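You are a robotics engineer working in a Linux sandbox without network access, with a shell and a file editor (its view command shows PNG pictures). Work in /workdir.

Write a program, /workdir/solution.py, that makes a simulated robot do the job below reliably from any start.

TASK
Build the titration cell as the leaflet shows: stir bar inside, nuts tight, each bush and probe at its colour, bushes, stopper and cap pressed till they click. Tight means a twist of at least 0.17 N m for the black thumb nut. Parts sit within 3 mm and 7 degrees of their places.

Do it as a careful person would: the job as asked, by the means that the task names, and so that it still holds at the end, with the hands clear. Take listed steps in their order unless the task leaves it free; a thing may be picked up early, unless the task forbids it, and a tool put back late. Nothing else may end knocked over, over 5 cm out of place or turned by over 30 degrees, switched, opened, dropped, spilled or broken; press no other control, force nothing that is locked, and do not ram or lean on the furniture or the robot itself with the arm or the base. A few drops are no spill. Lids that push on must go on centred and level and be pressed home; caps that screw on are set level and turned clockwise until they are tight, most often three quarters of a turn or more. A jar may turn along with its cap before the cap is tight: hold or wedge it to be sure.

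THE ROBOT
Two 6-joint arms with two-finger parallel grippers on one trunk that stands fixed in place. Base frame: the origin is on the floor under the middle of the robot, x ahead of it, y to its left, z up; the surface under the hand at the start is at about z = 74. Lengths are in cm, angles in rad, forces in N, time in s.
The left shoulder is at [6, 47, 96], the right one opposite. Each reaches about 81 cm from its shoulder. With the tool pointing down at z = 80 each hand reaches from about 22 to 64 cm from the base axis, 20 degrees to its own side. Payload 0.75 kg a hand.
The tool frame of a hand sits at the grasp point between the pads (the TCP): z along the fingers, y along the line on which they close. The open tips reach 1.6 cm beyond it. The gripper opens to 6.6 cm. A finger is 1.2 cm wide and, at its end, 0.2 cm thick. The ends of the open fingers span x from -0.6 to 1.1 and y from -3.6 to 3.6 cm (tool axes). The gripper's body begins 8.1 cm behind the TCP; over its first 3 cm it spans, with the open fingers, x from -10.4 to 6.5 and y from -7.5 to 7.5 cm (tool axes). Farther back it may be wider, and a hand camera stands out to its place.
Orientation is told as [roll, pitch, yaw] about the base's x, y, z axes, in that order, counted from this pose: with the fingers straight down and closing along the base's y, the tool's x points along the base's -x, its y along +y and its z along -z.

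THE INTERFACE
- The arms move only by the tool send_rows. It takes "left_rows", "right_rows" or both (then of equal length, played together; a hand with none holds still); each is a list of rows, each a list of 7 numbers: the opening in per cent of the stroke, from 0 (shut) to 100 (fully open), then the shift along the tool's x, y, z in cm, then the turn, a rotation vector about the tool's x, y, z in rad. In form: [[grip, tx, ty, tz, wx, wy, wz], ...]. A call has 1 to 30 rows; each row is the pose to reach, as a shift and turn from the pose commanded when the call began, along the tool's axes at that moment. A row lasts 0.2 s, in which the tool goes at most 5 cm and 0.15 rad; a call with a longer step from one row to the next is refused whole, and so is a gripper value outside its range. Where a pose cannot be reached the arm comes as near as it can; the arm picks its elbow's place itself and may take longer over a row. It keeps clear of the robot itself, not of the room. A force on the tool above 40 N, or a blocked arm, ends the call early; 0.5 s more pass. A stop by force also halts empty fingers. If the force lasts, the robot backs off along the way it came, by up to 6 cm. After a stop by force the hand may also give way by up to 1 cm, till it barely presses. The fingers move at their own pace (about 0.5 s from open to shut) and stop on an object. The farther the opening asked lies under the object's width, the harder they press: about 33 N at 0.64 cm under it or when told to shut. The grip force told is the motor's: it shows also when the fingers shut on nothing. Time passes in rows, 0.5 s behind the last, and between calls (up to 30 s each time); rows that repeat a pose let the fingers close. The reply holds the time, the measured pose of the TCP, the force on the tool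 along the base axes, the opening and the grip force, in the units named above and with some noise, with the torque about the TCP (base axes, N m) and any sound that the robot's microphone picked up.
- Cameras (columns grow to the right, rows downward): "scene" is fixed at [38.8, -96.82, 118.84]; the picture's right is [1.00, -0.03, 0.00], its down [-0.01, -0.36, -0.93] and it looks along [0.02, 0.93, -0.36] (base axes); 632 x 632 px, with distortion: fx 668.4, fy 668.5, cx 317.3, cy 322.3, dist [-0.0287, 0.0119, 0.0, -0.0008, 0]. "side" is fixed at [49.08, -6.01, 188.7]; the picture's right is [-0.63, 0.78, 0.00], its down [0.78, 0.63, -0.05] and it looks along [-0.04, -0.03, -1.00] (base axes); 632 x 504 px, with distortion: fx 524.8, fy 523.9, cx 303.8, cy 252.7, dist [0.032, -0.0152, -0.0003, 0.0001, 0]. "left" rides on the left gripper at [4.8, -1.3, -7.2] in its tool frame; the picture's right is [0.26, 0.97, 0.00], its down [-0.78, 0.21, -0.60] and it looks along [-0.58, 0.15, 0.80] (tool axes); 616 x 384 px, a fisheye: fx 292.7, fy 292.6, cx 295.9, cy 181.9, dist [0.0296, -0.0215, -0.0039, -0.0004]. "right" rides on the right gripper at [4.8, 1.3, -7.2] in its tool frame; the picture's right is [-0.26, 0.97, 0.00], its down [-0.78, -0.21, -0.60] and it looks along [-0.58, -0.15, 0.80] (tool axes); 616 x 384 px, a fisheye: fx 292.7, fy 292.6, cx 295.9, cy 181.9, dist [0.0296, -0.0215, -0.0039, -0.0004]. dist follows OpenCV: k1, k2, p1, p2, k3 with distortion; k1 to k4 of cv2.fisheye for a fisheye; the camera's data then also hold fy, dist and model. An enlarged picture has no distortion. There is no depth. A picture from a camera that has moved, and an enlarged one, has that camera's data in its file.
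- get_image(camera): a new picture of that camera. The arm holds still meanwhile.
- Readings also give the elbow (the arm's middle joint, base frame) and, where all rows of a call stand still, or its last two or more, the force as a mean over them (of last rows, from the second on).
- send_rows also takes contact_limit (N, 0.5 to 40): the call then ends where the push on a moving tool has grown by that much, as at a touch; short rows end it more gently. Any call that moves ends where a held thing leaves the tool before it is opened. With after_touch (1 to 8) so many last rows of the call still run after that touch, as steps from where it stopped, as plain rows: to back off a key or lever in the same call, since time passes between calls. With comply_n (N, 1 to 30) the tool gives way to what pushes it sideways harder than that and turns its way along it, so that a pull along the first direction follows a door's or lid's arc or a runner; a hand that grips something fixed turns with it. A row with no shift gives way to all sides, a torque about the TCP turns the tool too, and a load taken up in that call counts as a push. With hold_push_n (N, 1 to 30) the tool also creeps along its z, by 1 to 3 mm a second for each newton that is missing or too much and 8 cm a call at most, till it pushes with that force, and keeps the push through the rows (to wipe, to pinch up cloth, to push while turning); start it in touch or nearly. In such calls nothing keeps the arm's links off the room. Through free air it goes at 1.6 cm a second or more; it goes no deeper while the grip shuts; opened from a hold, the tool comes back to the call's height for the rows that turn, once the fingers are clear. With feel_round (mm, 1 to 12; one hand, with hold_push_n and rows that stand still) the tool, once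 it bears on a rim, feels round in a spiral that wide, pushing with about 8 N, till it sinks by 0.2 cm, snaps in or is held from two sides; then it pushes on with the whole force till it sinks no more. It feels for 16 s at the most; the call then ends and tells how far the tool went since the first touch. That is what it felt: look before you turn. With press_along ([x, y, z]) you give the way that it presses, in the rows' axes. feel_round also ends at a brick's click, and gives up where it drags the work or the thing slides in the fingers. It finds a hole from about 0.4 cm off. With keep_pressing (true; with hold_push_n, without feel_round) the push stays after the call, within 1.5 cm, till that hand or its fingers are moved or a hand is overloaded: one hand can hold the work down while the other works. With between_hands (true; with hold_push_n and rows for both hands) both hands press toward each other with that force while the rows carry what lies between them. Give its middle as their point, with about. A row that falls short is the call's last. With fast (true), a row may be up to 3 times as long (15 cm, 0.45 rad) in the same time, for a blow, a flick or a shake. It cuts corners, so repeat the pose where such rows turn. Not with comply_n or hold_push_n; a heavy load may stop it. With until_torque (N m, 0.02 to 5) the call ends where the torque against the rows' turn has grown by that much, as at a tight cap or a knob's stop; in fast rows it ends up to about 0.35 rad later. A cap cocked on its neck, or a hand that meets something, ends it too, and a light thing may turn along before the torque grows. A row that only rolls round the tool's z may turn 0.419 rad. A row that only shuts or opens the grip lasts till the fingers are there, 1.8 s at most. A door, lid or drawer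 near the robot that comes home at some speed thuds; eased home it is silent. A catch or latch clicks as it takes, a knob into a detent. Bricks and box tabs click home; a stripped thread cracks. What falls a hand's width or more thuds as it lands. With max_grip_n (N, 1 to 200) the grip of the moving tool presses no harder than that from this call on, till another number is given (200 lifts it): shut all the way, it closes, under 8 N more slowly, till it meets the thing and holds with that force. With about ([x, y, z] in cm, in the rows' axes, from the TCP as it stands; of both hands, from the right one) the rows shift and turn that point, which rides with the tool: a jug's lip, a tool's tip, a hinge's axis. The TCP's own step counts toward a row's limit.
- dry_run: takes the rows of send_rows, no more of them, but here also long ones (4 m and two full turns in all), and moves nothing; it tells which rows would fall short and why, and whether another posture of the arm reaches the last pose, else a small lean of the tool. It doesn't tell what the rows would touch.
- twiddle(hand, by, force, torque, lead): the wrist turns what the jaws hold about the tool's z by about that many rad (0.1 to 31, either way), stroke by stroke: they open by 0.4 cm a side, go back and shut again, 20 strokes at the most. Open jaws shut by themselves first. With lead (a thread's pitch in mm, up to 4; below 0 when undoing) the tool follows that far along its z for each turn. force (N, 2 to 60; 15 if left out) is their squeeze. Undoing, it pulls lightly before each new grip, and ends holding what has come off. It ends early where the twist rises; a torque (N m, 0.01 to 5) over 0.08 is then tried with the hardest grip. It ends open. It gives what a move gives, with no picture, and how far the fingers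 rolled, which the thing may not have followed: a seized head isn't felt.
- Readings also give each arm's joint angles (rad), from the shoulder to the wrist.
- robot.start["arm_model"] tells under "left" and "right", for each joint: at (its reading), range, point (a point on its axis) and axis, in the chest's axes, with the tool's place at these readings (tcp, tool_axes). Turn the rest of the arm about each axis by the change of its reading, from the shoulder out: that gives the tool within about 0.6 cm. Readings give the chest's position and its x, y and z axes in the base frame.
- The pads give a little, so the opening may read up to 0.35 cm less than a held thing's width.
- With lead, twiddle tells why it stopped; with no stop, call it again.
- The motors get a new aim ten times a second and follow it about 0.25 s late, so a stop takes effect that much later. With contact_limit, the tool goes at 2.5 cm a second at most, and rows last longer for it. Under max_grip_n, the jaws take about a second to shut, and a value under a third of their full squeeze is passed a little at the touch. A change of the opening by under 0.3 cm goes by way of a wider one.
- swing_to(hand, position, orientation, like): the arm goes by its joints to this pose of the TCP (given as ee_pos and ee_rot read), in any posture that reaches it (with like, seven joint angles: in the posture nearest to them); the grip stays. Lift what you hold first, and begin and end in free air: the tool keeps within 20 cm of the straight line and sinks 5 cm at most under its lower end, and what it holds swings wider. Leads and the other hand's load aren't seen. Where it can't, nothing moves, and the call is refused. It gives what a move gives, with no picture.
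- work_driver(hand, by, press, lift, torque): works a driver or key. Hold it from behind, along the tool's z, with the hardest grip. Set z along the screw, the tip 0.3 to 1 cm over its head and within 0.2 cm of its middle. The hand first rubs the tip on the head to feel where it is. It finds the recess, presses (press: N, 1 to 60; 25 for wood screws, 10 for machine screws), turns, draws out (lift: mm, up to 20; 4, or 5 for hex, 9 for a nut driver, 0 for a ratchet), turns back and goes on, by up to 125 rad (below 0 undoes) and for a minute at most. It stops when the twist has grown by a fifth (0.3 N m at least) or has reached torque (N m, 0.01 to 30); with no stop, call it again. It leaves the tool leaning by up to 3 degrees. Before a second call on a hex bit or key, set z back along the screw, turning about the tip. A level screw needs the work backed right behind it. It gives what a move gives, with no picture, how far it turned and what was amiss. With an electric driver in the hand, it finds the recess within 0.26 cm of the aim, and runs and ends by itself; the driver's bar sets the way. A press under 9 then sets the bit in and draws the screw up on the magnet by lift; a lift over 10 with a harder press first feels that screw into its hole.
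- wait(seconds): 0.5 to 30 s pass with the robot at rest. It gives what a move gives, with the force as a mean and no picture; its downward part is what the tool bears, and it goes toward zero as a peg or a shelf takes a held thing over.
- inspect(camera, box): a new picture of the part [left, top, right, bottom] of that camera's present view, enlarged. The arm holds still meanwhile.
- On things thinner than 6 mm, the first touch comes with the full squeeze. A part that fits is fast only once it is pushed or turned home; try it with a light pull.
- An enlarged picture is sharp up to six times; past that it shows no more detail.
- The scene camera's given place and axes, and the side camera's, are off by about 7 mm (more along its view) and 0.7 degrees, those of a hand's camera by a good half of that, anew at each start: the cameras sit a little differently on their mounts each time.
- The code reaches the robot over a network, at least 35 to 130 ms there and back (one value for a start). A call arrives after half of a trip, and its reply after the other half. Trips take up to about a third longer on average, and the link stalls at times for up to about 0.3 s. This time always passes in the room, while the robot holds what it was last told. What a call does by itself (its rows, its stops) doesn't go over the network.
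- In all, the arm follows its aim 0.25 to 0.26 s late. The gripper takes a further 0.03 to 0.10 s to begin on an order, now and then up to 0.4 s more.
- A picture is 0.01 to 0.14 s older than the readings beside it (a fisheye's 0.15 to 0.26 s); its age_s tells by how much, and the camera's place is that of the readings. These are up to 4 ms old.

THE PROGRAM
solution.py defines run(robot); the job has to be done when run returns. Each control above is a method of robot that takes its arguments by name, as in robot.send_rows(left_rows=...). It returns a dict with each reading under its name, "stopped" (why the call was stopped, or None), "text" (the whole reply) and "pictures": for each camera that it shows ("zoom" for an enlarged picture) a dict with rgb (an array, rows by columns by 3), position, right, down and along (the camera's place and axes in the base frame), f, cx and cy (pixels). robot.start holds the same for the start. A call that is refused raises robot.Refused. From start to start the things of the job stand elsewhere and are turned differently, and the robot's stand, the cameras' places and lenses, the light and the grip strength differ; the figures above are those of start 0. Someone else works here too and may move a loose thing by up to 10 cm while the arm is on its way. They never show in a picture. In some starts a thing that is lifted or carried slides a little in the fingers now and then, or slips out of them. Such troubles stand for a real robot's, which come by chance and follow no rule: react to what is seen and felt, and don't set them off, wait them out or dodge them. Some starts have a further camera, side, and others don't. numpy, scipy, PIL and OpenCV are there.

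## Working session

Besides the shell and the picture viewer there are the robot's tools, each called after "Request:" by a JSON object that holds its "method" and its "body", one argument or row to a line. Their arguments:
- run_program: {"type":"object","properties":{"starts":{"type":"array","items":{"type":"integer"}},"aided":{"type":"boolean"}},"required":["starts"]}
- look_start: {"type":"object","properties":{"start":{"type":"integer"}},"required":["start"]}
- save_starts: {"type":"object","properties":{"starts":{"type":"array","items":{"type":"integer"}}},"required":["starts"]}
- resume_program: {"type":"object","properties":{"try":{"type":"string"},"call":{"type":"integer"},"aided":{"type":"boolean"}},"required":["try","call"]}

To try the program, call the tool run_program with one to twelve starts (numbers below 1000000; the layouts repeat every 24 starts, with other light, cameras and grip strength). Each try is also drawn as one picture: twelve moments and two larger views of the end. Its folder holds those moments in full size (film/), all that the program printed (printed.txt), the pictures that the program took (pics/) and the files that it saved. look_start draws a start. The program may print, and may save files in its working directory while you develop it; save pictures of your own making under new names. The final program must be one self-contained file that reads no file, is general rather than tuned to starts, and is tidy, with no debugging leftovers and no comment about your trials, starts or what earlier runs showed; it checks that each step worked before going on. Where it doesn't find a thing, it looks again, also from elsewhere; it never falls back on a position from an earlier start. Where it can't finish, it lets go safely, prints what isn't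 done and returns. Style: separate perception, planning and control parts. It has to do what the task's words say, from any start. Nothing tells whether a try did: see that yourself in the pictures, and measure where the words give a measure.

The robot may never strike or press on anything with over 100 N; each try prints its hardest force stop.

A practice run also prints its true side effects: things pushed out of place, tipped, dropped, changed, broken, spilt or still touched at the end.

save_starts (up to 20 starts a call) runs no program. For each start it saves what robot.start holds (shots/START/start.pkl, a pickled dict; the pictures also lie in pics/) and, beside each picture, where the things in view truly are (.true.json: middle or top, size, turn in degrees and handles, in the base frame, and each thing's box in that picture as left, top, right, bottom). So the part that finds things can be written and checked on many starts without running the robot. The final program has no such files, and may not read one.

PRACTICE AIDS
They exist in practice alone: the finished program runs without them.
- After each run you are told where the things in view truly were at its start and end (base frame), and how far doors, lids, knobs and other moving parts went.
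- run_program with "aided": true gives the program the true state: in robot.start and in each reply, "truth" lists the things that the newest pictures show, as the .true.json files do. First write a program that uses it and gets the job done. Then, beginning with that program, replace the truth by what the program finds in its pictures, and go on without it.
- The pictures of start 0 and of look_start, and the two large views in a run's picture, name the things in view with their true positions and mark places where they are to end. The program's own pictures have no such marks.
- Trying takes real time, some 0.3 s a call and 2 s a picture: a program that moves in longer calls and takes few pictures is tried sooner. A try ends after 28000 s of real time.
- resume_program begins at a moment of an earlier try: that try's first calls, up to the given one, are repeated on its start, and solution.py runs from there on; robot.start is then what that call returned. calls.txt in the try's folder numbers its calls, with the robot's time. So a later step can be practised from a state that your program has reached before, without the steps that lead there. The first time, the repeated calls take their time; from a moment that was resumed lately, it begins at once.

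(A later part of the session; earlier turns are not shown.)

```bash
cd /workdir; python3 mkfinal.py; cp solution.py bak/solution_final_044.py; rm -rf bak/src_044; cp -r src bak/src_044; cat head.txt; cat src/h_job.py
```

```text
once: []
never read: ['_']
idle in settle ['trim', 'trim']
2587 lines; {100: 0, 105: 0, 110: 0}
"""Builds the titration cell with two arms.

Geometry, the things and the arms' kinematics come first; then perception, planning and control,
and last the job, which puts them together.
"""

# ======================================================================================
# The job
# ======================================================================================

ATTEMPTS = 10
MOVES = 12                  # how many carries and looks one attempt at a part may take
STANDOFF = 2.5              # how far the fingers rise off a part that they have fitted
SEARCH_RADIUS = 0.12        # how far round its aim a part is tried that keeps missing its seat
# Forces in N, downward and outward. A firm press through a probe can pop its bush; light ones
# click it in again.
TOUCH = (0.5, 0)
LIGHT_PRESSES = [TOUCH, (3, 0), (0.5, -2), (3, 0), (0.5, 2), (3, 0)]
FIRM_PRESSES = [TOUCH, (3, 0), (6, 0), *LIGHT_PRESSES, (10, 0), *LIGHT_PRESSES]
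FURTHER_ROUNDS = [LIGHT_PRESSES, FIRM_PRESSES] * 2 + [LIGHT_PRESSES] * 4
LIGHT_GRIP, FIRM_GRIP = 6.0, 28.0       # N; the fingers slip on a nut before its thread strips
TIGHT, AMPLY_TIGHT = 0.21, 0.28         # N m, with room for the error of the reading
FIRM_STROKES = 9
NEARLY_DOWN = 0.04
TURNING_PLAY = 1.0


class Job:
    """Builds the cell, part by part."""

    def __init__(self, robot):
        self.link = Link(robot)
        self.arms = self.link.arms
        self.world = World()
        self.sight = Sight(self.link, self.arms, self.world)
        self.planner = Planner(self.arms, self.world)
        self.latches_due = 0    # the count of latches once the part at hand is fast
        self.undone = {part.name: "is not in place" for part in self.world.parts}

    def run(self):
        try:
            self.persist(self.explore)
            self.assemble()
        except Trouble as trouble:
            print(f"Giving up: {trouble}")
        self.withdraw()
        for name, fault in self.undone.items():
            print(f"Not done: the {name} {fault}")

    def assemble(self):
        for step in self.world.steps:
            parts = self.planner.in_order(step)
            for part in parts:
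                self.install(part)
            if parts[0].kind is NUT:
                self.clamp(*parts)

    def install(self, part):
        self.latches_due = self.link.latches + part.kind.clicks
        self.persist(self.fit, part)
        if part.kind is NUT:
            self.undone[part.name] = "is not tight"
        elif self.link.latches < self.latches_due:
            self.undone[part.name] = "was not heard to click"
        else:
            del self.undone[part.name]
        debug("snap", self, part.name)

    def persist(self, action, *arguments):
        """Does an action, and takes it up again from where things stand after each trouble."""
        patience = ATTEMPTS
        while True:
            try:
                return action(*arguments)
            except Trouble as trouble:
                debug("say", "TROUBLE", trouble)
                self.take_stock()
                patience -= ATTEMPTS / 2 if isinstance(trouble, Loss) else 1
                if patience <= 0:
                    raise
                print(f"Trying again: {trouble}")

    def take_stock(self):
        """Lets things come to rest, and notes what the hands have lost."""
        self.link("wait", seconds=1.5)
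        for arm in self.arms:
            if arm.load and not arm.holds(arm.load):
                arm.load.lose(arm.tool(PAD))
                arm.load = None
            elif not arm.load and arm.opening == 0.0:
                arm.open_to(arm.width + RELEASE_PLAY)

    def withdraw(self):
        """Puts back what a hand still holds, and takes both hands clear."""
        for arm in self.arms:
            try:
                if arm.load:
                    self.set_down(arm, arm.load.leg.start.pose, arm.load.leg.start.rise)
                if self.world.cell.pose:
                    self.stand_by(arm)
            except Trouble as trouble:
                print(f"The {arm.side} hand is not clear: {trouble}")

    # Getting about

    def cross(self, arm, goal, move=Arm.swing):
        """Takes an arm, over all that stands in its way, to a posture; False if it finds no way."""
        if arm.is_stretched:
            arm.flex()
        for rise, over in self.planner.swings(arm, goal):
            if np.abs(rise - arm.q).max() > 0.01:
                arm.track(arm.linkage.straight_way(arm.q, rise))
            if move(arm, over):
                arm.track(arm.linkage.straight_way(arm.q, goal))
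                return True
        return False

    def travel(self, arm, goal):
        """Takes an arm to a posture in free air; if need be, the other one makes way."""
        if not (self.cross(arm, goal)
                or self.cross(arm.other, self.planner.aside(arm.other)) and self.cross(arm, goal)
                or self.cross(arm, goal, Arm.steer)):
            raise Trouble(f"the {arm.side} arm finds no way")

    def is_watching(self, arm):
        return np.linalg.norm(arm.tool.p - arm.linkage.tool(self.planner.watching(arm)).p) < 2.0

    def stand_by(self, arm):
        if not self.is_watching(arm):
            self.travel(arm, self.planner.watching(arm))

    def reach(self, arm, tool):
        """Takes an arm to a tool pose, once the other one looks on."""
        self.stand_by(arm.other)
        twist = np.abs(arm.tool.twist_to(tool))
        if arm.is_adrift or max(twist[:2]) > 1.5 or max(twist[3:]) > 0.2:
            self.travel(arm, arm.linkage.solve(tool.p, tool.R))
        elif twist[2] > 1.0:
            arm.glide(arm.tool.raised(tool.p[2] - arm.tool.p[2]))

    # Looking

    def look_from(self, arm, postures):
        views = []
        for posture in postures:
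            self.travel(arm, posture)
            if arm.opening < STROKE:
                arm.open_to(STROKE)
            views.append(self.sight.take(arm))
        return views

    def explore(self):
        """Finds the cell, calibrates both arms on it, and finds the parts."""
        self.find_cell()
        views = []
        for arm in self.arms:
            self.stand_by(arm.other)
            own = self.look_from(arm, self.planner.tour(arm))
            self.sight.calibration.learn(arm, own)
            if self.sight.calibration.count(arm) < 3:
                raise Trouble(f"the {arm.side} hand's camera does not show the cell")
            views += own
        debug("explored", self, views)
        self.sight.survey([placed(view) for view in views])
        debug("snap", self, "survey")
        for part in self.world.parts:
            if part.pose is None:
                self.find(part)

    def find_cell(self):
        if self.sight.find_cell(self.sight.take_scene(), 0.012):
            return
        for arm in self.arms:
            if self.sight.find_cell(self.look_from(arm, [self.planner.overview(arm)])[0], 0.05):
                return
        raise Loss("the cell is nowhere to be seen")

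    def find(self, part):
        """Looks for a part near where it last was, and then all over the table."""
        found = []
        for place in self.planner.haunts(part):
            arm = min(self.arms, key=lambda arm: flat_distance(arm.linkage.shoulder, place))
            self.stand_by(arm.other)
            views = self.look_from(arm, self.planner.round_trip(arm, place))
            debug("finding", self, part, views, place)
            if part.host.pose and flat_distance(place, part.home.p) < 4.0:
                part.pose = self.sight.in_seat(part, views)
                if part.pose:
                    part.leg = self.planner.in_place(part) or part.leg
                    return
            found += self.sight.around(part, views, place)
            if any(match.likelihood > CONVINCING for match in found):
                break
        part.pose = likeliest(found)
        if part.pose is None:
            raise Loss(f"the {part.name} is nowhere to be seen")

    def gauge(self, arm, part):
        if not self.is_watching(arm.other):
            self.cross(arm.other, self.planner.watching(arm.other))
        if not self.sight.gauge(arm, part):
            if arm.load is not part:
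                part.doubt()
            raise Trouble(f"the {part.name} does not show at its seat")

    # Carrying

    def fit(self, part):
        """Brings a part to its own place, by way of other places if it has to."""
        for _ in range(MOVES):
            if any(arm.load for arm in self.arms):
                self.deliver(part.leg)
            elif part.pose is None:
                self.find(part)
            elif not part.is_started:
                self.pick(part)
            elif part.kind is BAR or self.secure(part.leg):
                part.fitted = True
                return
        raise Trouble(f"the {part.name} gets no nearer to its place")

    def pick(self, part):
        leg = self.approach(part)
        if np.linalg.norm(leg.start.pose.twist_to(part.pose)[3:]) > 0.15:
            leg = self.approach(part)
        part.tried.append(leg.pick)
        self.grasp(leg.arm, part, leg.hold)
        part.tried.pop()
        leg.arm.glide(leg.arm.tool.raised(leg.start.rise))

    def approach(self, part):
        """Plans a part's way, takes a hand over it and looks at it closely; gives the first leg."""
        legs = self.planner.route(part)
        if not legs:
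            part.doubt()
            raise Trouble(f"there is no way to bring the {part.name} to its place")
        leg = part.leg = legs[0]
        debug("say", "leg", part.name, [(l.arm.side, round(np.degrees(np.pi - l.pick.tilt)), round(l.cost, 1)) for l in legs])
        self.reach(leg.arm, leg.pick.raised(HOVER))
        leg.arm.open_to(leg.opening)
        if not self.sight.spot(leg.arm, part):
            part.tried.append(leg.pick)
            part.doubt()
            raise Trouble(f"the {part.name} is not where it was")
        return leg

    def grasp(self, arm, part, hold):
        """Comes down on a part from over it, and takes it in a given hold."""
        tool = part.pose @ hold.inverse()
        arm.glide(tool.raised(max(arm.tool.p[2] - tool.p[2] - 1.0, 1.0)), tool)
        arm.settle(tool, PAD, spread((0.13, 0.13, 0.15), 0.03))
        arm.shut()
        debug("grip", arm.width, hold.twist_to(arm.tool.inverse() @ part.pose))
        if not arm.holds(part):
            part.doubt()
            raise Trouble(f"the fingers missed the {part.name}")
        hold = arm.tool.inverse() @ part.pose
        arm.load, arm.hold = part, hold.shifted(-hold(part.kind.mark) * [0, 1, 0])

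    def release(self, arm, rise):
        """Lets go of a load that rests on something, without pulling at it."""
        arm.press(arm.q, *TOUCH)
        self.let_go(arm, rise)

    def let_go(self, arm, rise):
        part = arm.load
        part.pose, arm.load = arm.tool @ arm.hold, None
        arm.open_to(part.kind.width + RELEASE_PLAY)
        arm.glide(arm.tool.raised(rise))

    def set_down(self, arm, pose, rise):
        part, tool = arm.load, pose @ arm.hold.inverse()
        self.reach(arm, tool.raised(rise))
        arm.glide(tool.raised(-0.2), pace=1.0)
        self.release(arm, rise)
        part.pose = pose

    def deliver(self, leg):
        """Takes the load to the end of a leg, and lets go of it there."""
        arm, part = leg.arm, leg.arm.load
        if not leg.end.is_last:
            self.set_down(arm, leg.goal, leg.end.rise)
            return
        tool = leg.goal @ arm.hold.inverse()
        self.reach(arm, tool.raised(leg.end.rise))
        if part.kind is BAR:
            arm.glide(tool, pace=1.0)
            arm.settle(tool, PAD, spread((0.08, 0.08, 0.2), 0.02))
            self.let_go(arm, leg.end.rise)
            part.lose(part.home.p)
        else:
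            self.gauge(arm, part)
            self.enter(arm)
            self.push_home(arm, FIRM_PRESSES)

    # Fitting

    def secure(self, leg):
        """Checks a part in its seat, and presses it anew till it is seen and heard to be home."""
        arm, part = leg.arm, leg.end.part
        self.reach(arm, (part.pose @ leg.hold.inverse()).raised(STANDOFF))
        for presses in [*FURTHER_ROUNDS, None]:
            self.gauge(arm, part)
            debug("say", "  at", part.home_for(part.pose).twist_to(part.pose)[:5], part.is_down, self.link.latches - self.latches_due)
            if part.is_down and (self.link.latches >= self.latches_due or not presses):
                part.pose = part.pose if part.host is self.world.cell else part.home_for(part.pose)
                return True
            if not part.is_started:
                return False
            if presses:
                presses = presses if part.is_down else FIRM_PRESSES
                arm.open_to(part.kind.width + RELEASE_PLAY)
                self.grasp(arm, part, leg.hold)
                self.push_home(arm, presses)
        raise Trouble(f"the {part.name} does not go home")

    def enter(self, arm):
        """Starts the load into its seat; the shoulder alone takes it over the last of the way."""
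        part, kind = arm.load, arm.load.kind
        if part.misses > 1:
            arm.hold = arm.hold @ Pose(rot_z(2.4 * part.misses) @ [SEARCH_RADIUS, 0, 0])
        tip = arm.hold.p
        mouth = arm.line_to(arm.over_seat(kind.entry), 9.0)[-1]
        lift = np.eye(6)[1] / arm.linkage.jacobian(mouth, arm.linkage.tool(mouth)(tip))[2, 1]
        poise = arm.bias @ arm.linkage.tool(mouth + 0.4 * lift)
        arm.glide(poise)
        spin = 0.008 if kind is LID else 0.1
        arm.settle(poise, tip, spread((0.06, 0.06, 0.25), (0.02, 0.02, spin)), 6)
        down = arm.q - lift * (arm.height - kind.entry + 0.2)
        arm.track([(arm.q + down) / 2, down])
        debug("enter", self, arm)
        for depth in (0.8, 1.4):
            arm.glide(arm.over_seat(kind.entry - depth), pace=0.3)
            debug("enter", self, arm)
            if arm.height < kind.entry - 0.35:
                return
        part.misses += 1
        raise Trouble(f"the {part.name} does not go into its seat")

    def push_home(self, arm, presses):
        """Takes the load down its seat in stages, presses it till it is home, and lets go."""
        part, kind = arm.load, arm.load.kind
        for height in np.arange(kind.thread + 0.1, arm.height - 0.3, 1.6)[::-1]:
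            arm.glide(arm.over_seat(height), pace=0.5)
            debug("enter", self, arm)
            if arm.height > height + 1.0:
                arm.glide(arm.over_seat(arm.height), pace=0.5)
                self.gauge(arm, part)
                if not part.is_started:
                    raise Trouble(f"the {part.name} has missed its seat")
                break
        else:
            seated = arm.line_to(arm.over_seat(kind.thread), 9.0)[-1]
            for force, outward in presses:
                arm.press(seated, force, outward)
                debug("enter", self, arm)
                if self.link.latches >= self.latches_due and (
                        kind.clicks or arm.height < kind.thread + 0.1 or force > 5):
                    break
        self.release(arm, STANDOFF)
        height = np.clip(part.height_of(part.pose), 0.0, kind.entry - 0.2)
        part.pose = part.home_for(part.pose).raised(height)

    # Screwing

    def clamp(self, first, second):
        """Tightens both nuts; the second is run down beforehand, so that the lid stays level."""
        self.persist(self.run_down, second, NEARLY_DOWN)
        for nut in (first, second):
            self.persist(self.tighten, nut)
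            del self.undone[nut.name]
            debug("snap", self, nut.name)

    def tighten(self, nut):
        """Runs a nut down its thread, wrenches it tight and checks that it is down."""
        arm, tools = self.run_down(nut, -NEARLY_DOWN)
        twist = self.wrench(arm, nut, tools[:len(tools) // 2 + 4][-8:])
        arm.glide(arm.tool.raised(STANDOFF))
        self.gauge(arm, nut)
        if twist < TIGHT or nut.height_of(nut.pose) > NUT.thread / 2:
            raise Trouble(f"the {nut.name} is not tight")
        nut.pose = nut.home

    def run_down(self, nut, end):
        """Turns a nut down to a height on its thread, with a light grip that slips once it is snug.

        Gives the arm that did it, and its tool poses of a stroke.
        """
        if not nut.fitted:
            self.fit(nut)
        arm, tools = self.planner.stroke(nut)
        self.reach(arm, tools[0].raised(STANDOFF + NUT.thread))
        arm.open_to(NUT.width + TURNING_PLAY)
        self.gauge(arm, nut)
        if not nut.is_down:
            nut.fitted = False
            raise Trouble(f"the {nut.name} is not on its thread")
        height, nut.pose = max(nut.height_of(nut.pose), 0.0), nut.home
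        debug("say", "  height", round(height, 2))
        arm.glide(tools[0].raised(height + 0.8))
        arm.settle(tools[0].raised(height), PAD, spread(0.15, 0.03))
        heights = np.arange(height, end, -THREAD_PITCH * STROKE_STEP / (2 * np.pi))
        for k in range(0, len(heights), len(tools) - 1):
            stroke = [tool.raised(max(heights[k], 0.0)) for tool in tools[:len(heights) - k + 1]]
            arm.settle(stroke[0], PAD, spread(0.3, 0.05))
            self.take_nut(arm, nut, LIGHT_GRIP)
            arm.glide(*stroke[1:])
            arm.open_to(NUT.width + TURNING_PLAY)
            arm.glide(*stroke[-2::-1])
        return arm, tools

    def wrench(self, arm, nut, tools):
        """Turns a snug nut on in small steps; gives the twist that at least three of them have met.

        What the joints' friction shows as twist is first read in the same steps with open fingers.
        """
        def twist_at(tool):
            arm.glide(tool)
            return arm.torque[2]

        (lead, start, *steps), twists = tools, [0.0] * 3
        arm.glide(lead, start)
        friction = np.maximum([twist_at(tool) for tool in steps], 0.0)
        debug("say", "  friction", arm.side, friction)
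        for _ in range(FIRM_STROKES):
            arm.glide(lead, start)
            self.take_nut(arm, nut, FIRM_GRIP)
            for tool, idle in zip(steps, friction):
                debug("twist", self, arm, nut, idle, tool is steps[0])
                twists = heapq.nlargest(3, [*twists, twist_at(tool) - idle])
                if min(twists) > AMPLY_TIGHT:
                    break
            debug("twist", self, arm, nut, idle, False)
            arm.open_to(NUT.width + TURNING_PLAY)
            if min(twists) > AMPLY_TIGHT:
                break
        return min(twists)

    def take_nut(self, arm, nut, grip):
        arm.shut(grip)
        if not arm.holds(nut):
            raise Trouble(f"the fingers missed the {nut.name}")


def run(robot):
    Job(robot).run()
```

Request:
{"method": "run_program", "body": {
  "starts": [264,265,266,267,268,269,270,271,272,273,274,275]
}}

```text
start 264: the program ran to its end; ended at 1359 s after 812 calls; force stops 0; side effects: none; picture: runs/044_start264/film.png
truly, at the start (base frame, cm): long stir bar middle [27.4, 15.9, 74.5], turned 41.0 degrees; cell lid middle [54.6, 26.5, 75.5], turned -7.0 degrees; blue electrode middle [53.4, -27.3, 79.8], turned -107.0 degrees; yellow temperature probe middle [49.4, -23.4, 79.4], turned -107.0 degrees; red dosing tip middle [47.9, -28.2, 79.6], turned -107.0 degrees; green gas frit middle [54.9, -22.5, 79.4], turned -107.0 degrees; orange drying tube middle [51.9, -32.1, 81.3], turned -107.0 degrees; black thumb nut middle [34.1, 28.2, 74.7], turned -102.0 degrees; black thumb nut middle [31.6, 21.1, 74.7], turned 143.0 degrees; blue port bush middle [36.2, 17.4, 75.1], turned -122.0 degrees; yellow port bush middle [49.1, 15.7, 75.1], turned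 -141.0 degrees; red port bush middle [46.8, -13.2, 75.1], turned 161.0 degrees; green port bush middle [59.0, -39.7, 75.1], turned -51.0 degrees; orange port bush middle [33.2, 4.5, 75.1], turned -75.0 degrees; orange drying tube cap middle [39.1, -24.1, 74.6], turned 71.0 degrees; purple stopper middle [37.3, -9.4, 75.5], turned 72.0 degrees
truly, at the end (base frame, cm): long stir bar middle [47.7, 0.0, 78.3], turned 59.0 degrees; cell lid middle [48.0, -0.1, 85.5], turned -90.0 degrees; blue electrode middle [51.4, -0.1, 85.2], turned -88.0 degrees; yellow temperature probe middle [49.0, -3.2, 84.8], turned -88.0 degrees; red dosing tip middle [45.4, -2.0, 85.0], turned -63.0 degrees; green gas frit middle [45.4, 1.9, 84.8], turned -89.0 degrees; orange drying tube middle [49.1, 3.1, 86.7], turned -97.0 degrees; black thumb nut middle [49.4, 7.8, 85.7], turned 146.0 degrees; black thumb nut middle [49.4, -7.8, 85.8], turned 139.0 degrees; blue port bush middle [51.3, -0.1, 85.1], turned -105.0 degrees; yellow port bush middle [49.1, -3.2, 85.1], turned -126.0 degrees; red port bush middle [45.4, -2.0, 85.1], turned 176.0 degrees; green port bush middle [45.4, 1.9, 85.1], turned -81.0 degrees; orange port bush middle [49.1, 3.1, 85.1], turned -55.0 degrees; orange drying tube cap middle [49.1, 3.1, 90.3], turned 97.0 degrees; purple stopper middle [48.0, -0.1, 87.1], turned 58.0 degrees

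start 265: the program ran to its end; ended at 1671 s after 1020 calls; force stops 0; side effects: none; picture: runs/044_start265/film.png
truly, at the start (base frame, cm): long stir bar middle [40.1, 7.7, 74.5], turned -5.0 degrees; cell lid middle [62.0, 27.3, 75.5], turned -108.0 degrees; blue electrode middle [66.1, -21.7, 79.8], turned -65.0 degrees; yellow temperature probe middle [60.5, -21.6, 79.4], turned -65.0 degrees; red dosing tip middle [62.6, -26.1, 79.6], turned -65.0 degrees; green gas frit middle [64.0, -17.2, 79.4], turned -65.0 degrees; orange drying tube middle [68.2, -26.3, 81.3], turned -65.0 degrees; black thumb nut middle [46.0, 22.6, 74.7], turned 32.0 degrees; black thumb nut middle [40.5, 17.8, 74.7], turned -144.0 degrees; blue port bush middle [40.1, 24.0, 75.1], turned 85.0 degrees; yellow port bush middle [47.7, -0.4, 75.1], turned -121.0 degrees; red port bush middle [41.2, -16.4, 75.1], turned 69.0 degrees; green port bush middle [46.1, -32.3, 75.1], turned 150.0 degrees; orange port bush middle [46.3, 12.5, 75.1], turned 7.0 degrees; orange drying tube cap middle [40.2, -33.6, 74.6], turned -70.0 degrees; purple stopper middle [39.8, -7.9, 75.5], turned -158.0 degrees
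truly, at the end (base frame, cm): long stir bar middle [58.0, -5.1, 78.3], turned -142.0 degrees; cell lid middle [58.1, -5.1, 85.5], turned -90.0 degrees; blue electrode middle [61.4, -5.0, 85.2], turned -69.0 degrees; yellow temperature probe middle [59.1, -8.2, 84.8], turned -53.0 degrees; red dosing tip middle [55.4, -7.0, 85.0], turned -7.0 degrees; green gas frit middle [55.4, -3.1, 84.8], turned -49.0 degrees; orange drying tube middle [59.1, -1.9, 86.7], turned -62.0 degrees; black thumb nut middle [59.4, 2.8, 85.7], turned -73.0 degrees; black thumb nut middle [59.4, -12.8, 85.7], turned 163.0 degrees; blue port bush middle [61.4, -5.1, 85.1], turned 86.0 degrees; yellow port bush middle [59.1, -8.2, 85.1], turned -105.0 degrees; red port bush middle [55.4, -7.0, 85.1], turned 99.0 degrees; green port bush middle [55.4, -3.1, 85.1], turned 152.0 degrees; orange port bush middle [59.1, -1.9, 85.1], turned -8.0 degrees; orange drying tube cap middle [59.1, -1.9, 90.3], turned -48.0 degrees; purple stopper middle [58.1, -5.1, 87.1], turned -158.0 degrees
Trying again: the stir bar is not where it was

start 266: the program ran to its end; ended at 1482 s after 871 calls; force stops 0; side effects: none; picture: runs/044_start266/film.png
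truly, at the start (base frame, cm): long stir bar middle [41.6, -7.5, 74.5], turned -49.0 degrees; cell lid middle [63.1, 16.3, 75.5], turned 89.0 degrees; blue electrode middle [63.1, -24.2, 79.8], turned -122.0 degrees; yellow temperature probe middle [60.2, -19.5, 79.4], turned -122.0 degrees; red dosing tip middle [57.5, -23.7, 79.6], turned -122.0 degrees; green gas frit middle [65.7, -20.0, 79.4], turned -122.0 degrees; orange drying tube middle [60.5, -28.5, 81.3], turned -122.0 degrees; black thumb nut middle [34.4, 22.6, 74.7], turned 132.0 degrees; black thumb nut middle [38.7, 10.5, 74.7], turned 145.0 degrees; blue port bush middle [46.5, 21.1, 75.1], turned 108.0 degrees; yellow port bush middle [44.6, 10.4, 75.1], turned 136.0 degrees; red port bush middle [41.1, -16.2, 75.1], turned -6.0 degrees; green port bush middle [49.0, -24.7, 75.1], turned -84.0 degrees; orange port bush middle [39.6, 3.6, 75.1], turned 149.0 degrees; orange drying tube cap middle [46.1, -29.0, 74.6], turned 64.0 degrees; purple stopper middle [48.9, -18.4, 75.5], turned 54.0 degrees
truly, at the end (base frame, cm): long stir bar middle [53.2, -5.1, 78.3], turned -90.0 degrees; cell lid middle [52.9, -5.0, 85.5], turned -90.0 degrees; blue electrode middle [56.2, -5.0, 85.2], turned -100.0 degrees; yellow temperature probe middle [53.9, -8.2, 84.8], turned -110.0 degrees; red dosing tip middle [50.2, -6.9, 85.0], turned -98.0 degrees; green gas frit middle [50.3, -3.1, 84.8], turned -137.0 degrees; orange drying tube middle [54.0, -1.8, 86.7], turned -93.0 degrees; black thumb nut middle [54.4, -12.8, 85.7], turned 137.0 degrees; black thumb nut middle [54.4, 2.8, 85.7], turned 155.0 degrees; blue port bush middle [56.2, -5.0, 85.1], turned 49.0 degrees; yellow port bush middle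 [53.9, -8.1, 85.1], turned 148.0 degrees; red port bush middle [50.3, -6.9, 85.1], turned -5.0 degrees; green port bush middle [50.3, -3.0, 85.1], turned -74.0 degrees; orange port bush middle [54.0, -1.9, 85.1], turned 151.0 degrees; orange drying tube cap middle [54.0, -1.8, 90.3], turned 77.0 degrees; purple stopper middle [52.9, -5.0, 87.1], turned 83.0 degrees

start 267: the program ran to its end; ended at 1410 s after 848 calls; force stops 0; side effects: none; picture: runs/044_start267/film.png
truly, at the start (base frame, cm): long stir bar middle [35.5, 12.1, 74.5], turned -63.0 degrees; cell lid middle [58.5, 22.4, 75.5], turned 88.0 degrees; blue electrode middle [58.5, -29.5, 79.8], turned -104.0 degrees; yellow temperature probe middle [54.2, -25.8, 79.4], turned -104.0 degrees; red dosing tip middle [53.0, -30.7, 79.6], turned -104.0 degrees; green gas frit middle [59.7, -24.6, 79.4], turned -104.0 degrees; orange drying tube middle [57.3, -34.3, 81.3], turned -104.0 degrees; black thumb nut middle [31.1, 26.9, 74.7], turned -28.0 degrees; black thumb nut middle [42.7, 14.3, 74.7], turned 5.0 degrees; blue port bush middle [27.9, 19.8, 75.1], turned 143.0 degrees; yellow port bush middle [40.8, 22.0, 75.1], turned -114.0 degrees; red port bush middle [50.2, -17.6, 75.1], turned -95.0 degrees; green port bush middle [45.0, -24.6, 75.1], turned -111.0 degrees; orange port bush middle [44.2, 8.3, 75.1], turned -143.0 degrees; orange drying tube cap middle [40.4, -39.4, 74.6], turned 82.0 degrees; purple stopper middle [35.6, -9.1, 75.5], turned -100.0 degrees
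truly, at the end (base frame, cm): long stir bar middle [48.1, -5.3, 78.3], turned -90.0 degrees; cell lid middle [48.0, -5.0, 85.5], turned -90.0 degrees; blue electrode middle [51.3, -5.0, 85.2], turned -72.0 degrees; yellow temperature probe middle [49.0, -8.1, 84.8], turned -88.0 degrees; red dosing tip middle [45.3, -6.9, 85.0], turned -65.0 degrees; green gas frit middle [45.4, -3.0, 84.8], turned -82.0 degrees; orange drying tube middle [49.0, -1.9, 86.7], turned -79.0 degrees; black thumb nut middle [49.4, -12.8, 85.7], turned -96.0 degrees; black thumb nut middle [49.4, 2.8, 85.7], turned -100.0 degrees; blue port bush middle [51.3, -5.0, 85.1], turned -140.0 degrees; yellow port bush middle [49.0, -8.1, 85.1], turned -144.0 degrees; red port bush middle [45.3, -6.9, 85.1], turned -138.0 degrees; green port bush middle [45.3, -3.0, 85.1], turned -131.0 degrees; orange port bush middle [49.0, -1.8, 85.1], turned -159.0 degrees; orange drying tube cap middle [49.0, -1.9, 90.3], turned 122.0 degrees; purple stopper middle [48.0, -5.0, 87.1], turned -100.0 degrees
Trying again: the right thumb nut is not where it was

start 268: the program ran to its end; ended at 1476 s after 897 calls; force stops 0; side effects: none; picture: runs/044_start268/film.png
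truly, at the start (base frame, cm): long stir bar middle [47.0, 10.5, 74.5], turned 144.0 degrees; cell lid middle [62.3, 26.3, 75.5], turned -16.0 degrees; blue electrode middle [63.1, -29.9, 79.8], turned -60.0 degrees; yellow temperature probe middle [57.5, -30.2, 79.4], turned -60.0 degrees; red dosing tip middle [60.0, -34.6, 79.6], turned -60.0 degrees; green gas frit middle [60.6, -25.6, 79.4], turned -60.0 degrees; orange drying tube middle [65.6, -34.2, 81.3], turned -60.0 degrees; black thumb nut middle [35.9, 22.4, 74.7], turned -21.0 degrees; black thumb nut middle [35.4, 7.2, 74.7], turned 168.0 degrees; blue port bush middle [43.5, 26.5, 75.1], turned 161.0 degrees; yellow port bush middle [47.4, 21.5, 75.1], turned 14.0 degrees; red port bush middle [45.0, -19.6, 75.1], turned -62.0 degrees; green port bush middle [47.9, -33.2, 75.1], turned 172.0 degrees; orange port bush middle [41.3, 0.1, 75.1], turned -48.0 degrees; orange drying tube cap middle [47.1, -37.9, 74.6], turned -101.0 degrees; purple stopper middle [41.5, -27.6, 75.5], turned -155.0 degrees
truly, at the end (base frame, cm): long stir bar middle [53.0, -5.2, 78.3], turned 90.0 degrees; cell lid middle [53.0, -5.0, 85.5], turned -91.0 degrees; blue electrode middle [56.3, -5.0, 85.2], turned -33.0 degrees; yellow temperature probe middle [54.0, -8.1, 84.8], turned -30.0 degrees; red dosing tip middle [50.3, -6.9, 85.0], turned -2.0 degrees; green gas frit middle [50.4, -3.0, 84.8], turned -27.0 degrees; orange drying tube middle [54.1, -1.8, 86.7], turned -36.0 degrees; black thumb nut middle [54.4, 2.8, 85.7], turned -116.0 degrees; black thumb nut middle [54.4, -12.8, 85.8], turned 144.0 degrees; blue port bush middle [56.3, -5.0, 85.1], turned 115.0 degrees; yellow port bush middle [54.0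, -8.1, 85.1], turned -17.0 degrees; red port bush middle [50.3, -6.9, 85.1], turned -48.0 degrees; green port bush middle [50.4, -3.0, 85.1], turned 155.0 degrees; orange port bush middle [54.1, -1.8, 85.1], turned -33.0 degrees; orange drying tube cap middle [54.1, -1.8, 90.3], turned -75.0 degrees; purple stopper middle [53.0, -5.0, 87.1], turned -139.0 degrees

start 269: the program ran to its end; ended at 1659 s after 1080 calls; force stops 0; side effects: none; picture: runs/044_start269/film.png
truly, at the start (base frame, cm): long stir bar middle [48.4, 20.8, 74.5], turned -42.0 degrees; cell lid middle [68.1, 23.8, 75.5], turned 7.0 degrees; blue electrode middle [63.1, -26.7, 79.8], turned -65.0 degrees; yellow temperature probe middle [57.5, -26.5, 79.4], turned -65.0 degrees; red dosing tip middle [59.6, -31.0, 79.6], turned -65.0 degrees; green gas frit middle [61.0, -22.1, 79.4], turned -65.0 degrees; orange drying tube middle [65.2, -31.2, 81.3], turned -65.0 degrees; black thumb nut middle [40.3, 23.4, 74.7], turned -102.0 degrees; black thumb nut middle [38.2, 12.8, 74.7], turned -110.0 degrees; blue port bush middle [47.7, 26.0, 75.1], turned -63.0 degrees; yellow port bush middle [55.2, 18.4, 75.1], turned -30.0 degrees; red port bush middle [50.2, -13.8, 75.1], turned -111.0 degrees; green port bush middle [49.5, -36.7, 75.1], turned 104.0 degrees; orange port bush middle [42.2, -1.7, 75.1], turned 16.0 degrees; orange drying tube cap middle [37.3, -18.8, 74.6], turned 158.0 degrees; purple stopper middle [45.9, -5.9, 75.5], turned -53.0 degrees
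truly, at the end (base frame, cm): long stir bar middle [58.2, -0.6, 78.3], turned 162.0 degrees; cell lid middle [58.0, 0.0, 85.5], turned -90.0 degrees; blue electrode middle [61.3, 0.0, 85.2], turned -106.0 degrees; yellow temperature probe middle [59.0, -3.2, 84.8], turned 15.0 degrees; red dosing tip middle [55.3, -1.9, 85.0], turned 12.0 degrees; green gas frit middle [55.3, 1.9, 84.8], turned 4.0 degrees; orange drying tube middle [59.0, 3.1, 86.7], turned -33.0 degrees; black thumb nut middle [59.4, -7.8, 85.8], turned -103.0 degrees; black thumb nut middle [59.4, 7.8, 85.7], turned 157.0 degrees; blue port bush middle [61.3, -0.1, 85.1], turned -51.0 degrees; yellow port bush middle [59.0, -3.2, 85.1], turned -62.0 degrees; red port bush middle [55.3, -2.0, 85.1], turned -80.0 degrees; green port bush middle [55.3, 1.9, 85.1], turned 120.0 degrees; orange port bush middle [59.0, 3.1, 85.1], turned -28.0 degrees; orange drying tube cap middle [59.0, 3.1, 90.3], turned 157.0 degrees; purple stopper middle [58.0, 0.0, 87.1], turned -81.0 degrees

start 270: the program ran to its end; ended at 1386 s after 841 calls; force stops 0; side effects: none; picture: runs/044_start270/film.png
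truly, at the start (base frame, cm): long stir bar middle [33.7, -16.7, 74.5], turned -125.0 degrees; cell lid middle [56.4, 10.8, 75.5], turned -102.0 degrees; blue electrode middle [58.3, -29.0, 79.8], turned -59.0 degrees; yellow temperature probe middle [52.7, -29.4, 79.4], turned -59.0 degrees; red dosing tip middle [55.3, -33.7, 79.6], turned -59.0 degrees; green gas frit middle [55.8, -24.7, 79.4], turned -59.0 degrees; orange drying tube middle [60.9, -33.3, 81.3], turned -59.0 degrees; black thumb nut middle [26.4, 20.2, 74.7], turned -103.0 degrees; black thumb nut middle [29.0, 6.2, 74.7], turned 3.0 degrees; blue port bush middle [46.2, 21.7, 75.1], turned 36.0 degrees; yellow port bush middle [34.4, 7.5, 75.1], turned 40.0 degrees; red port bush middle [37.2, -21.4, 75.1], turned 134.0 degrees; green port bush middle [44.4, -37.8, 75.1], turned -175.0 degrees; orange port bush middle [43.6, 7.1, 75.1], turned 114.0 degrees; orange drying tube cap middle [39.9, -29.0, 74.6], turned 19.0 degrees; purple stopper middle [38.7, -32.9, 75.5], turned 80.0 degrees
truly, at the end (base frame, cm): long stir bar middle [47.9, -10.0, 78.3], turned -90.0 degrees; cell lid middle [48.0, -10.0, 85.5], turned -90.0 degrees; blue electrode middle [51.3, -10.0, 85.2], turned -39.0 degrees; yellow temperature probe middle [49.1, -13.1, 84.8], turned -41.0 degrees; red dosing tip middle [45.4, -11.9, 85.0], turned -50.0 degrees; green gas frit middle [45.3, -8.1, 84.8], turned -51.0 degrees; orange drying tube middle [49.1, -6.8, 86.7], turned -25.0 degrees; black thumb nut middle [49.4, -17.8, 85.7], turned -124.0 degrees; black thumb nut middle [49.4, -2.2, 85.7], turned -127.0 degrees; blue port bush middle [51.3, -10.0, 85.1], turned -8.0 degrees; yellow port bush middle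 [49.1, -13.1, 85.1], turned 24.0 degrees; red port bush middle [45.4, -11.9, 85.1], turned 165.0 degrees; green port bush middle [45.4, -8.0, 85.1], turned -146.0 degrees; orange port bush middle [49.1, -6.8, 85.1], turned 115.0 degrees; orange drying tube cap middle [49.1, -6.8, 90.3], turned 25.0 degrees; purple stopper middle [48.0, -10.0, 87.1], turned 96.0 degrees

start 271: the program ran to its end; ended at 1291 s after 762 calls; force stops 0; side effects: none; picture: runs/044_start271/film.png
truly, at the start (base frame, cm): long stir bar middle [33.5, -4.8, 74.5], turned -38.0 degrees; cell lid middle [58.8, 22.4, 75.5], turned -65.0 degrees; blue electrode middle [56.3, -25.3, 79.8], turned -92.0 degrees; yellow temperature probe middle [51.5, -22.6, 79.4], turned -92.0 degrees; red dosing tip middle [51.2, -27.6, 79.6], turned -92.0 degrees; green gas frit middle [56.6, -20.3, 79.4], turned -92.0 degrees; orange drying tube middle [56.1, -30.3, 81.3], turned -92.0 degrees; black thumb nut middle [38.6, 21.2, 74.7], turned 98.0 degrees; black thumb nut middle [32.0, 13.6, 74.7], turned -8.0 degrees; blue port bush middle [43.0, 30.3, 75.1], turned 19.0 degrees; yellow port bush middle [40.3, 16.6, 75.1], turned 33.0 degrees; red port bush middle [40.3, -17.1, 75.1], turned 55.0 degrees; green port bush middle [37.2, -24.6, 75.1], turned 137.0 degrees; orange port bush middle [32.8, 2.7, 75.1], turned -114.0 degrees; orange drying tube cap middle [35.8, -31.5, 74.6], turned 120.0 degrees; purple stopper middle [26.8, -14.0, 75.5], turned 135.0 degrees
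truly, at the end (base frame, cm): long stir bar middle [48.0, 0.2, 78.3], turned -91.0 degrees; cell lid middle [48.0, -0.1, 85.5], turned -90.0 degrees; blue electrode middle [51.3, -0.1, 85.2], turned -73.0 degrees; yellow temperature probe middle [49.0, -3.2, 84.8], turned -71.0 degrees; red dosing tip middle [45.3, -2.0, 85.0], turned -54.0 degrees; green gas frit middle [45.3, 1.9, 84.8], turned -78.0 degrees; orange drying tube middle [49.0, 3.1, 86.7], turned -52.0 degrees; black thumb nut middle [49.4, 7.8, 85.7], turned 17.0 degrees; black thumb nut middle [49.4, -7.8, 85.7], turned -68.0 degrees; blue port bush middle [51.3, -0.1, 85.1], turned 19.0 degrees; yellow port bush middle [49.0, -3.2, 85.1], turned 30.0 degrees; red port bush middle [45.3, -2.0, 85.1], turned 52.0 degrees; green port bush middle [45.3, 1.9, 85.1], turned 126.0 degrees; orange port bush middle [49.0, 3.1, 85.1], turned -100.0 degrees; orange drying tube cap middle [49.0, 3.1, 90.3], turned 137.0 degrees; purple stopper middle [48.0, -0.1, 87.1], turned 56.0 degrees

start 272: the program ran to its end; ended at 1514 s after 920 calls; force stops 0; side effects: none; picture: runs/044_start272/film.png
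truly, at the start (base frame, cm): long stir bar middle [28.8, -7.3, 74.5], turned -46.0 degrees; cell lid middle [51.6, 24.5, 75.5], turned -100.0 degrees; blue electrode middle [53.0, -34.4, 79.8], turned -66.0 degrees; yellow temperature probe middle [47.4, -34.1, 79.4], turned -66.0 degrees; red dosing tip middle [49.5, -38.7, 79.6], turned -66.0 degrees; green gas frit middle [50.9, -29.8, 79.4], turned -66.0 degrees; orange drying tube middle [55.0, -38.9, 81.3], turned -66.0 degrees; black thumb nut middle [33.1, 23.5, 74.7], turned 126.0 degrees; black thumb nut middle [31.4, 14.8, 74.7], turned 106.0 degrees; blue port bush middle [47.0, 11.2, 75.1], turned -61.0 degrees; yellow port bush middle [30.1, 9.7, 75.1], turned 31.0 degrees; red port bush middle [33.7, -17.5, 75.1], turned -6.0 degrees; green port bush middle [39.5, -34.1, 75.1], turned 8.0 degrees; orange port bush middle [34.9, -9.7, 75.1], turned 155.0 degrees; orange drying tube cap middle [34.7, -33.0, 74.6], turned -1.0 degrees; purple stopper middle [40.5, -24.5, 75.5], turned -60.0 degrees
truly, at the end (base frame, cm): long stir bar middle [47.9, -10.0, 78.3], turned -88.0 degrees; cell lid middle [48.0, -10.0, 85.5], turned -90.0 degrees; blue electrode middle [51.3, -10.0, 85.2], turned -35.0 degrees; yellow temperature probe middle [49.0, -13.2, 84.8], turned -48.0 degrees; red dosing tip middle [45.3, -12.0, 85.0], turned -56.0 degrees; green gas frit middle [45.4, -8.1, 84.8], turned -37.0 degrees; orange drying tube middle [49.0, -6.9, 86.7], turned -48.0 degrees; black thumb nut middle [49.4, -17.8, 85.7], turned 14.0 degrees; black thumb nut middle [49.4, -2.2, 85.8], turned 120.0 degrees; blue port bush middle [51.3, -10.0, 85.1], turned -166.0 degrees; yellow port bush middle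 [49.0, -13.2, 85.1], turned 1.0 degrees; red port bush middle [45.3, -12.0, 85.1], turned -34.0 degrees; green port bush middle [45.3, -8.1, 85.1], turned 7.0 degrees; orange port bush middle [49.0, -6.9, 85.1], turned 155.0 degrees; orange drying tube cap middle [49.0, -6.9, 90.3], turned 14.0 degrees; purple stopper middle [48.0, -10.0, 87.1], turned -43.0 degrees
Trying again: the left hand's camera does not show the cell
Trying again: the left hand's camera does not show the cell
Trying again: the left thumb nut is not where it was

start 273: the program ran to its end; ended at 1491 s after 922 calls; force stops 0; side effects: none; picture: runs/044_start273/film.png
truly, at the start (base frame, cm): long stir bar middle [42.4, 4.5, 74.5], turned -139.0 degrees; cell lid middle [59.8, 23.2, 75.5], turned -74.0 degrees; blue electrode middle [64.2, -26.2, 79.8], turned -95.0 degrees; yellow temperature probe middle [59.4, -23.3, 79.4], turned -95.0 degrees; red dosing tip middle [59.0, -28.3, 79.6], turned -95.0 degrees; green gas frit middle [64.6, -21.2, 79.4], turned -95.0 degrees; orange drying tube middle [63.8, -31.2, 81.3], turned -95.0 degrees; black thumb nut middle [42.8, 25.3, 74.7], turned 170.0 degrees; black thumb nut middle [38.6, 18.7, 74.7], turned -63.0 degrees; blue port bush middle [36.7, 28.6, 75.1], turned -164.0 degrees; yellow port bush middle [37.2, 7.8, 75.1], turned -65.0 degrees; red port bush middle [40.7, -3.7, 75.1], turned 112.0 degrees; green port bush middle [60.2, -38.5, 75.1], turned 71.0 degrees; orange port bush middle [36.1, 3.5, 75.1], turned 57.0 degrees; orange drying tube cap middle [33.0, -24.0, 74.6], turned -32.0 degrees; purple stopper middle [34.4, -12.4, 75.5], turned 73.0 degrees
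truly, at the end (base frame, cm): long stir bar middle [53.2, 0.1, 78.3], turned -136.0 degrees; cell lid middle [53.0, 0.0, 85.5], turned -90.0 degrees; blue electrode middle [56.3, 0.0, 85.2], turned -110.0 degrees; yellow temperature probe middle [54.0, -3.1, 84.8], turned -61.0 degrees; red dosing tip middle [50.3, -1.9, 85.0], turned -107.0 degrees; green gas frit middle [50.3, 2.0, 84.8], turned -54.0 degrees; orange drying tube middle [54.0, 3.1, 86.7], turned -106.0 degrees; black thumb nut middle [54.4, 7.8, 85.7], turned 61.0 degrees; black thumb nut middle [54.4, -7.8, 85.8], turned -132.0 degrees; blue port bush middle [56.3, 0.0, 85.1], turned -165.0 degrees; yellow port bush middle [54.0, -3.1, 85.1], turned -65.0 degrees; red port bush middle [50.3, -1.9, 85.1], turned 115.0 degrees; green port bush middle [50.3, 2.0, 85.1], turned 86.0 degrees; orange port bush middle [54.0, 3.1, 85.1], turned 26.0 degrees; orange drying tube cap middle [54.0, 3.1, 90.3], turned -47.0 degrees; purple stopper middle [53.0, 0.0, 87.1], turned 74.0 degrees

start 274: the program ran to its end; ended at 1426 s after 846 calls; force stops 0; side effects: none; picture: runs/044_start274/film.png
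truly, at the start (base frame, cm): long stir bar middle [34.1, -5.4, 74.5], turned -116.0 degrees; cell lid middle [55.7, 13.0, 75.5], turned -106.0 degrees; blue electrode middle [58.9, -36.9, 79.8], turned -124.0 degrees; yellow temperature probe middle [56.1, -32.0, 79.4], turned -124.0 degrees; red dosing tip middle [53.3, -36.1, 79.6], turned -124.0 degrees; green gas frit middle [61.7, -32.7, 79.4], turned -124.0 degrees; orange drying tube middle [56.1, -41.0, 81.3], turned -124.0 degrees; black thumb nut middle [30.1, 17.5, 74.7], turned 107.0 degrees; black thumb nut middle [29.4, 1.9, 74.7], turned 130.0 degrees; blue port bush middle [44.7, 19.7, 75.1], turned 142.0 degrees; yellow port bush middle [39.4, 7.3, 75.1], turned -29.0 degrees; red port bush middle [51.8, -23.0, 75.1], turned -177.0 degrees; green port bush middle [41.1, -35.0, 75.1], turned 108.0 degrees; orange port bush middle [35.9, 3.2, 75.1], turned 22.0 degrees; orange drying tube cap middle [30.9, -44.1, 74.6], turned -111.0 degrees; purple stopper middle [32.5, -15.9, 75.5], turned -5.0 degrees
truly, at the end (base frame, cm): long stir bar middle [47.9, -10.0, 78.3], turned -90.0 degrees; cell lid middle [48.0, -10.0, 85.5], turned -90.0 degrees; blue electrode middle [51.3, -10.1, 85.2], turned -97.0 degrees; yellow temperature probe middle [49.0, -13.2, 84.8], turned -102.0 degrees; red dosing tip middle [45.3, -12.0, 85.0], turned -71.0 degrees; green gas frit middle [45.4, -8.0, 84.8], turned -91.0 degrees; orange drying tube middle [49.0, -6.9, 86.7], turned -88.0 degrees; black thumb nut middle [49.4, -17.8, 85.7], turned 31.0 degrees; black thumb nut middle [49.4, -2.2, 85.7], turned -22.0 degrees; blue port bush middle [51.3, -10.0, 85.1], turned 72.0 degrees; yellow port bush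 middle [49.0, -13.2, 85.1], turned -47.0 degrees; red port bush middle [45.3, -11.9, 85.1], turned 128.0 degrees; green port bush middle [45.3, -8.1, 85.1], turned 106.0 degrees; orange port bush middle [49.0, -6.9, 85.1], turned 7.0 degrees; orange drying tube cap middle [49.0, -6.9, 90.3], turned -75.0 degrees; purple stopper middle [48.0, -10.0, 87.1], turned -6.0 degrees

start 275: the program ran to its end; ended at 1390 s after 866 calls; force stops 0; side effects: none; picture: runs/044_start275/film.png
truly, at the start (base frame, cm): long stir bar middle [30.1, -0.6, 74.5], turned -38.0 degrees; cell lid middle [54.8, 14.7, 75.5], turned 166.0 degrees; blue electrode middle [53.8, -34.8, 79.8], turned -53.0 degrees; yellow temperature probe middle [48.3, -35.9, 79.4], turned -53.0 degrees; red dosing tip middle [51.3, -39.8, 79.6], turned -53.0 degrees; green gas frit middle [50.8, -30.9, 79.4], turned -53.0 degrees; orange drying tube middle [56.8, -38.8, 81.3], turned -53.0 degrees; black thumb nut middle [28.6, 14.4, 74.7], turned 151.0 degrees; black thumb nut middle [31.4, 8.8, 74.7], turned -124.0 degrees; blue port bush middle [35.6, 21.1, 75.1], turned 72.0 degrees; yellow port bush middle [39.6, 8.4, 75.1], turned 127.0 degrees; red port bush middle [36.7, -13.7, 75.1], turned -172.0 degrees; green port bush middle [38.3, -28.2, 75.1], turned 58.0 degrees; orange port bush middle [34.7, -3.1, 75.1], turned 176.0 degrees; orange drying tube cap middle [28.3, -38.4, 74.6], turned 56.0 degrees; purple stopper middle [32.8, -10.4, 75.5], turned -177.0 degrees
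truly, at the end (base frame, cm): long stir bar middle [48.1, -10.2, 78.3], turned -91.0 degrees; cell lid middle [48.0, -10.0, 85.5], turned -90.0 degrees; blue electrode middle [51.3, -10.0, 85.2], turned -33.0 degrees; yellow temperature probe middle [49.1, -13.1, 84.8], turned -30.0 degrees; red dosing tip middle [45.3, -11.9, 85.0], turned -8.0 degrees; green gas frit middle [45.4, -8.1, 84.8], turned -24.0 degrees; orange drying tube middle [49.0, -6.9, 86.7], turned -31.0 degrees; black thumb nut middle [49.4, -2.2, 85.7], turned 23.0 degrees; black thumb nut middle [49.4, -17.8, 85.7], turned 145.0 degrees; blue port bush middle [51.3, -10.0, 85.1], turned -33.0 degrees; yellow port bush middle [49.0, -13.1, 85.1], turned 128.0 degrees; red port bush middle [45.3, -12.0, 85.1], turned -172.0 degrees; green port bush middle [45.3, -8.1, 85.1], turned 43.0 degrees; orange port bush middle [49.0, -6.9, 85.1], turned 160.0 degrees; orange drying tube cap middle [49.0, -6.9, 90.3], turned -12.0 degrees; purple stopper middle [48.0, -10.0, 87.1], turned 169.0 degrees
```

```bash
cd /workdir; ls runs/044_start272; ls runs/044_start272/pics | head -50; head -80 runs/044_start272/calls.txt | cut -c1-200; cat t90.py
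```

```text
calls.txt
film
film.png
pics
printed.txt
solution.py
000_left.json
000_left.png
000_right.json
000_right.png
000_scene.json
000_scene.png
000_side.json
000_side.png
001_scene.json
001_scene.png
007_left.json
007_left.png
011_left.json
011_left.png
014_left.json
014_left.png
018_left.json
018_left.png
021_left.json
021_left.png
025_left.json
025_left.png
028_left.json
028_left.png
032_left.json
032_left.png
035_left.json
035_left.png
038_scene.json
038_scene.png
042_left.json
042_left.png
045_left.json
045_left.png
049_left.json
049_left.png
052_left.json
052_left.png
056_left.json
056_left.png
059_left.json
059_left.png
063_left.json
063_left.png
066_left.json
066_left.png
070_left.json
070_left.png
073_scene.json
073_scene.png
1 0.1 s get_image
2 10.7 s swing_to
3 11.9 s send_rows
4 14.3 s swing_to
5 15.3 s send_rows
6 15.4 s get_image
7 17.2 s swing_to
8 18.2 s send_rows
9 18.3 s get_image
10 20.1 s swing_to
11 21.2 s send_rows
12 21.3 s get_image
13 23.2 s swing_to
14 24.2 s send_rows
15 24.3 s get_image
16 26.4 s swing_to
17 27.4 s send_rows
18 27.4 s get_image
19 29.3 s swing_to
20 30.3 s send_rows
21 30.3 s get_image
22 32.0 s swing_to
23 33.0 s send_rows
24 33.1 s get_image
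25 34.7 s swing_to
26 35.7 s send_rows
27 35.8 s get_image
28 37.2 s swing_to
29 38.2 s send_rows
30 38.2 s get_image
31 47.6 s wait
32 47.7 s get_image
33 53.9 s swing_to
34 54.9 s send_rows
35 55.0 s get_image
36 56.8 s swing_to
37 57.8 s send_rows
38 57.9 s get_image
39 59.7 s swing_to
40 60.7 s send_rows
41 60.8 s get_image
42 62.7 s swing_to
43 63.7 s send_rows
44 63.8 s get_image
45 65.6 s swing_to
46 66.6 s send_rows
47 66.7 s get_image
48 68.5 s swing_to
49 69.5 s send_rows
50 69.6 s get_image
51 71.2 s swing_to
52 72.2 s send_rows
53 72.3 s get_image
54 73.9 s swing_to
55 74.9 s send_rows
56 75.0 s get_image
57 76.4 s swing_to
58 77.4 s send_rows
59 77.5 s get_image
60 87.1 s wait
61 87.2 s get_image
62 93.2 s swing_to
63 94.2 s send_rows
64 95.5 s swing_to
65 96.6 s send_rows
66 96.7 s get_image
67 98.7 s swing_to
68 99.7 s send_rows
69 99.8 s get_image
70 101.7 s swing_to
71 102.7 s send_rows
72 102.8 s get_image
73 104.6 s swing_to
74 105.6 s send_rows
75 105.7 s get_image
76 107.3 s swing_to
77 108.3 s send_rows
78 108.4 s get_image
79 110.2 s swing_to
80 111.2 s send_rows
# pictures round the troubles of clean runs: python3 t90.py RUN...
import sys,glob,numpy as np,cv2
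from PIL import Image
from dev import sheet
ims=[];lab=[]
for run in sys.argv[1:]:
    calls=[l.split()[3] for l in open(f'runs/{run}/calls.txt')]
    P=[f for f in sorted(glob.glob(f'runs/{run}/pics/*.png'),key=lambda f:int(f.split('/')[-1].split('_')[0])) if '/000_' not in f]
    for n,c in enumerate(calls):
        if c=='wait':
            k=sum(x in('inspect','get_image') for x in calls[:n])
            nxt=[j for j in range(k,len(P)) if 'zoom' in P[j]][0]
            for j in (k-1,k,nxt):
                im=np.array(Image.open(P[j]).convert('RGB'))[::-1,::-1];ims.append(cv2.resize(im,None,fx=400/im.shape[1],fy=400/im.shape[1],interpolation=cv2.INTER_AREA));lab.append(f'{run[9:]} @{n+1} {P[j].split("/")[-1][:-4]}')
sheet(ims,'v/a.png',3,0.75,lab)
```

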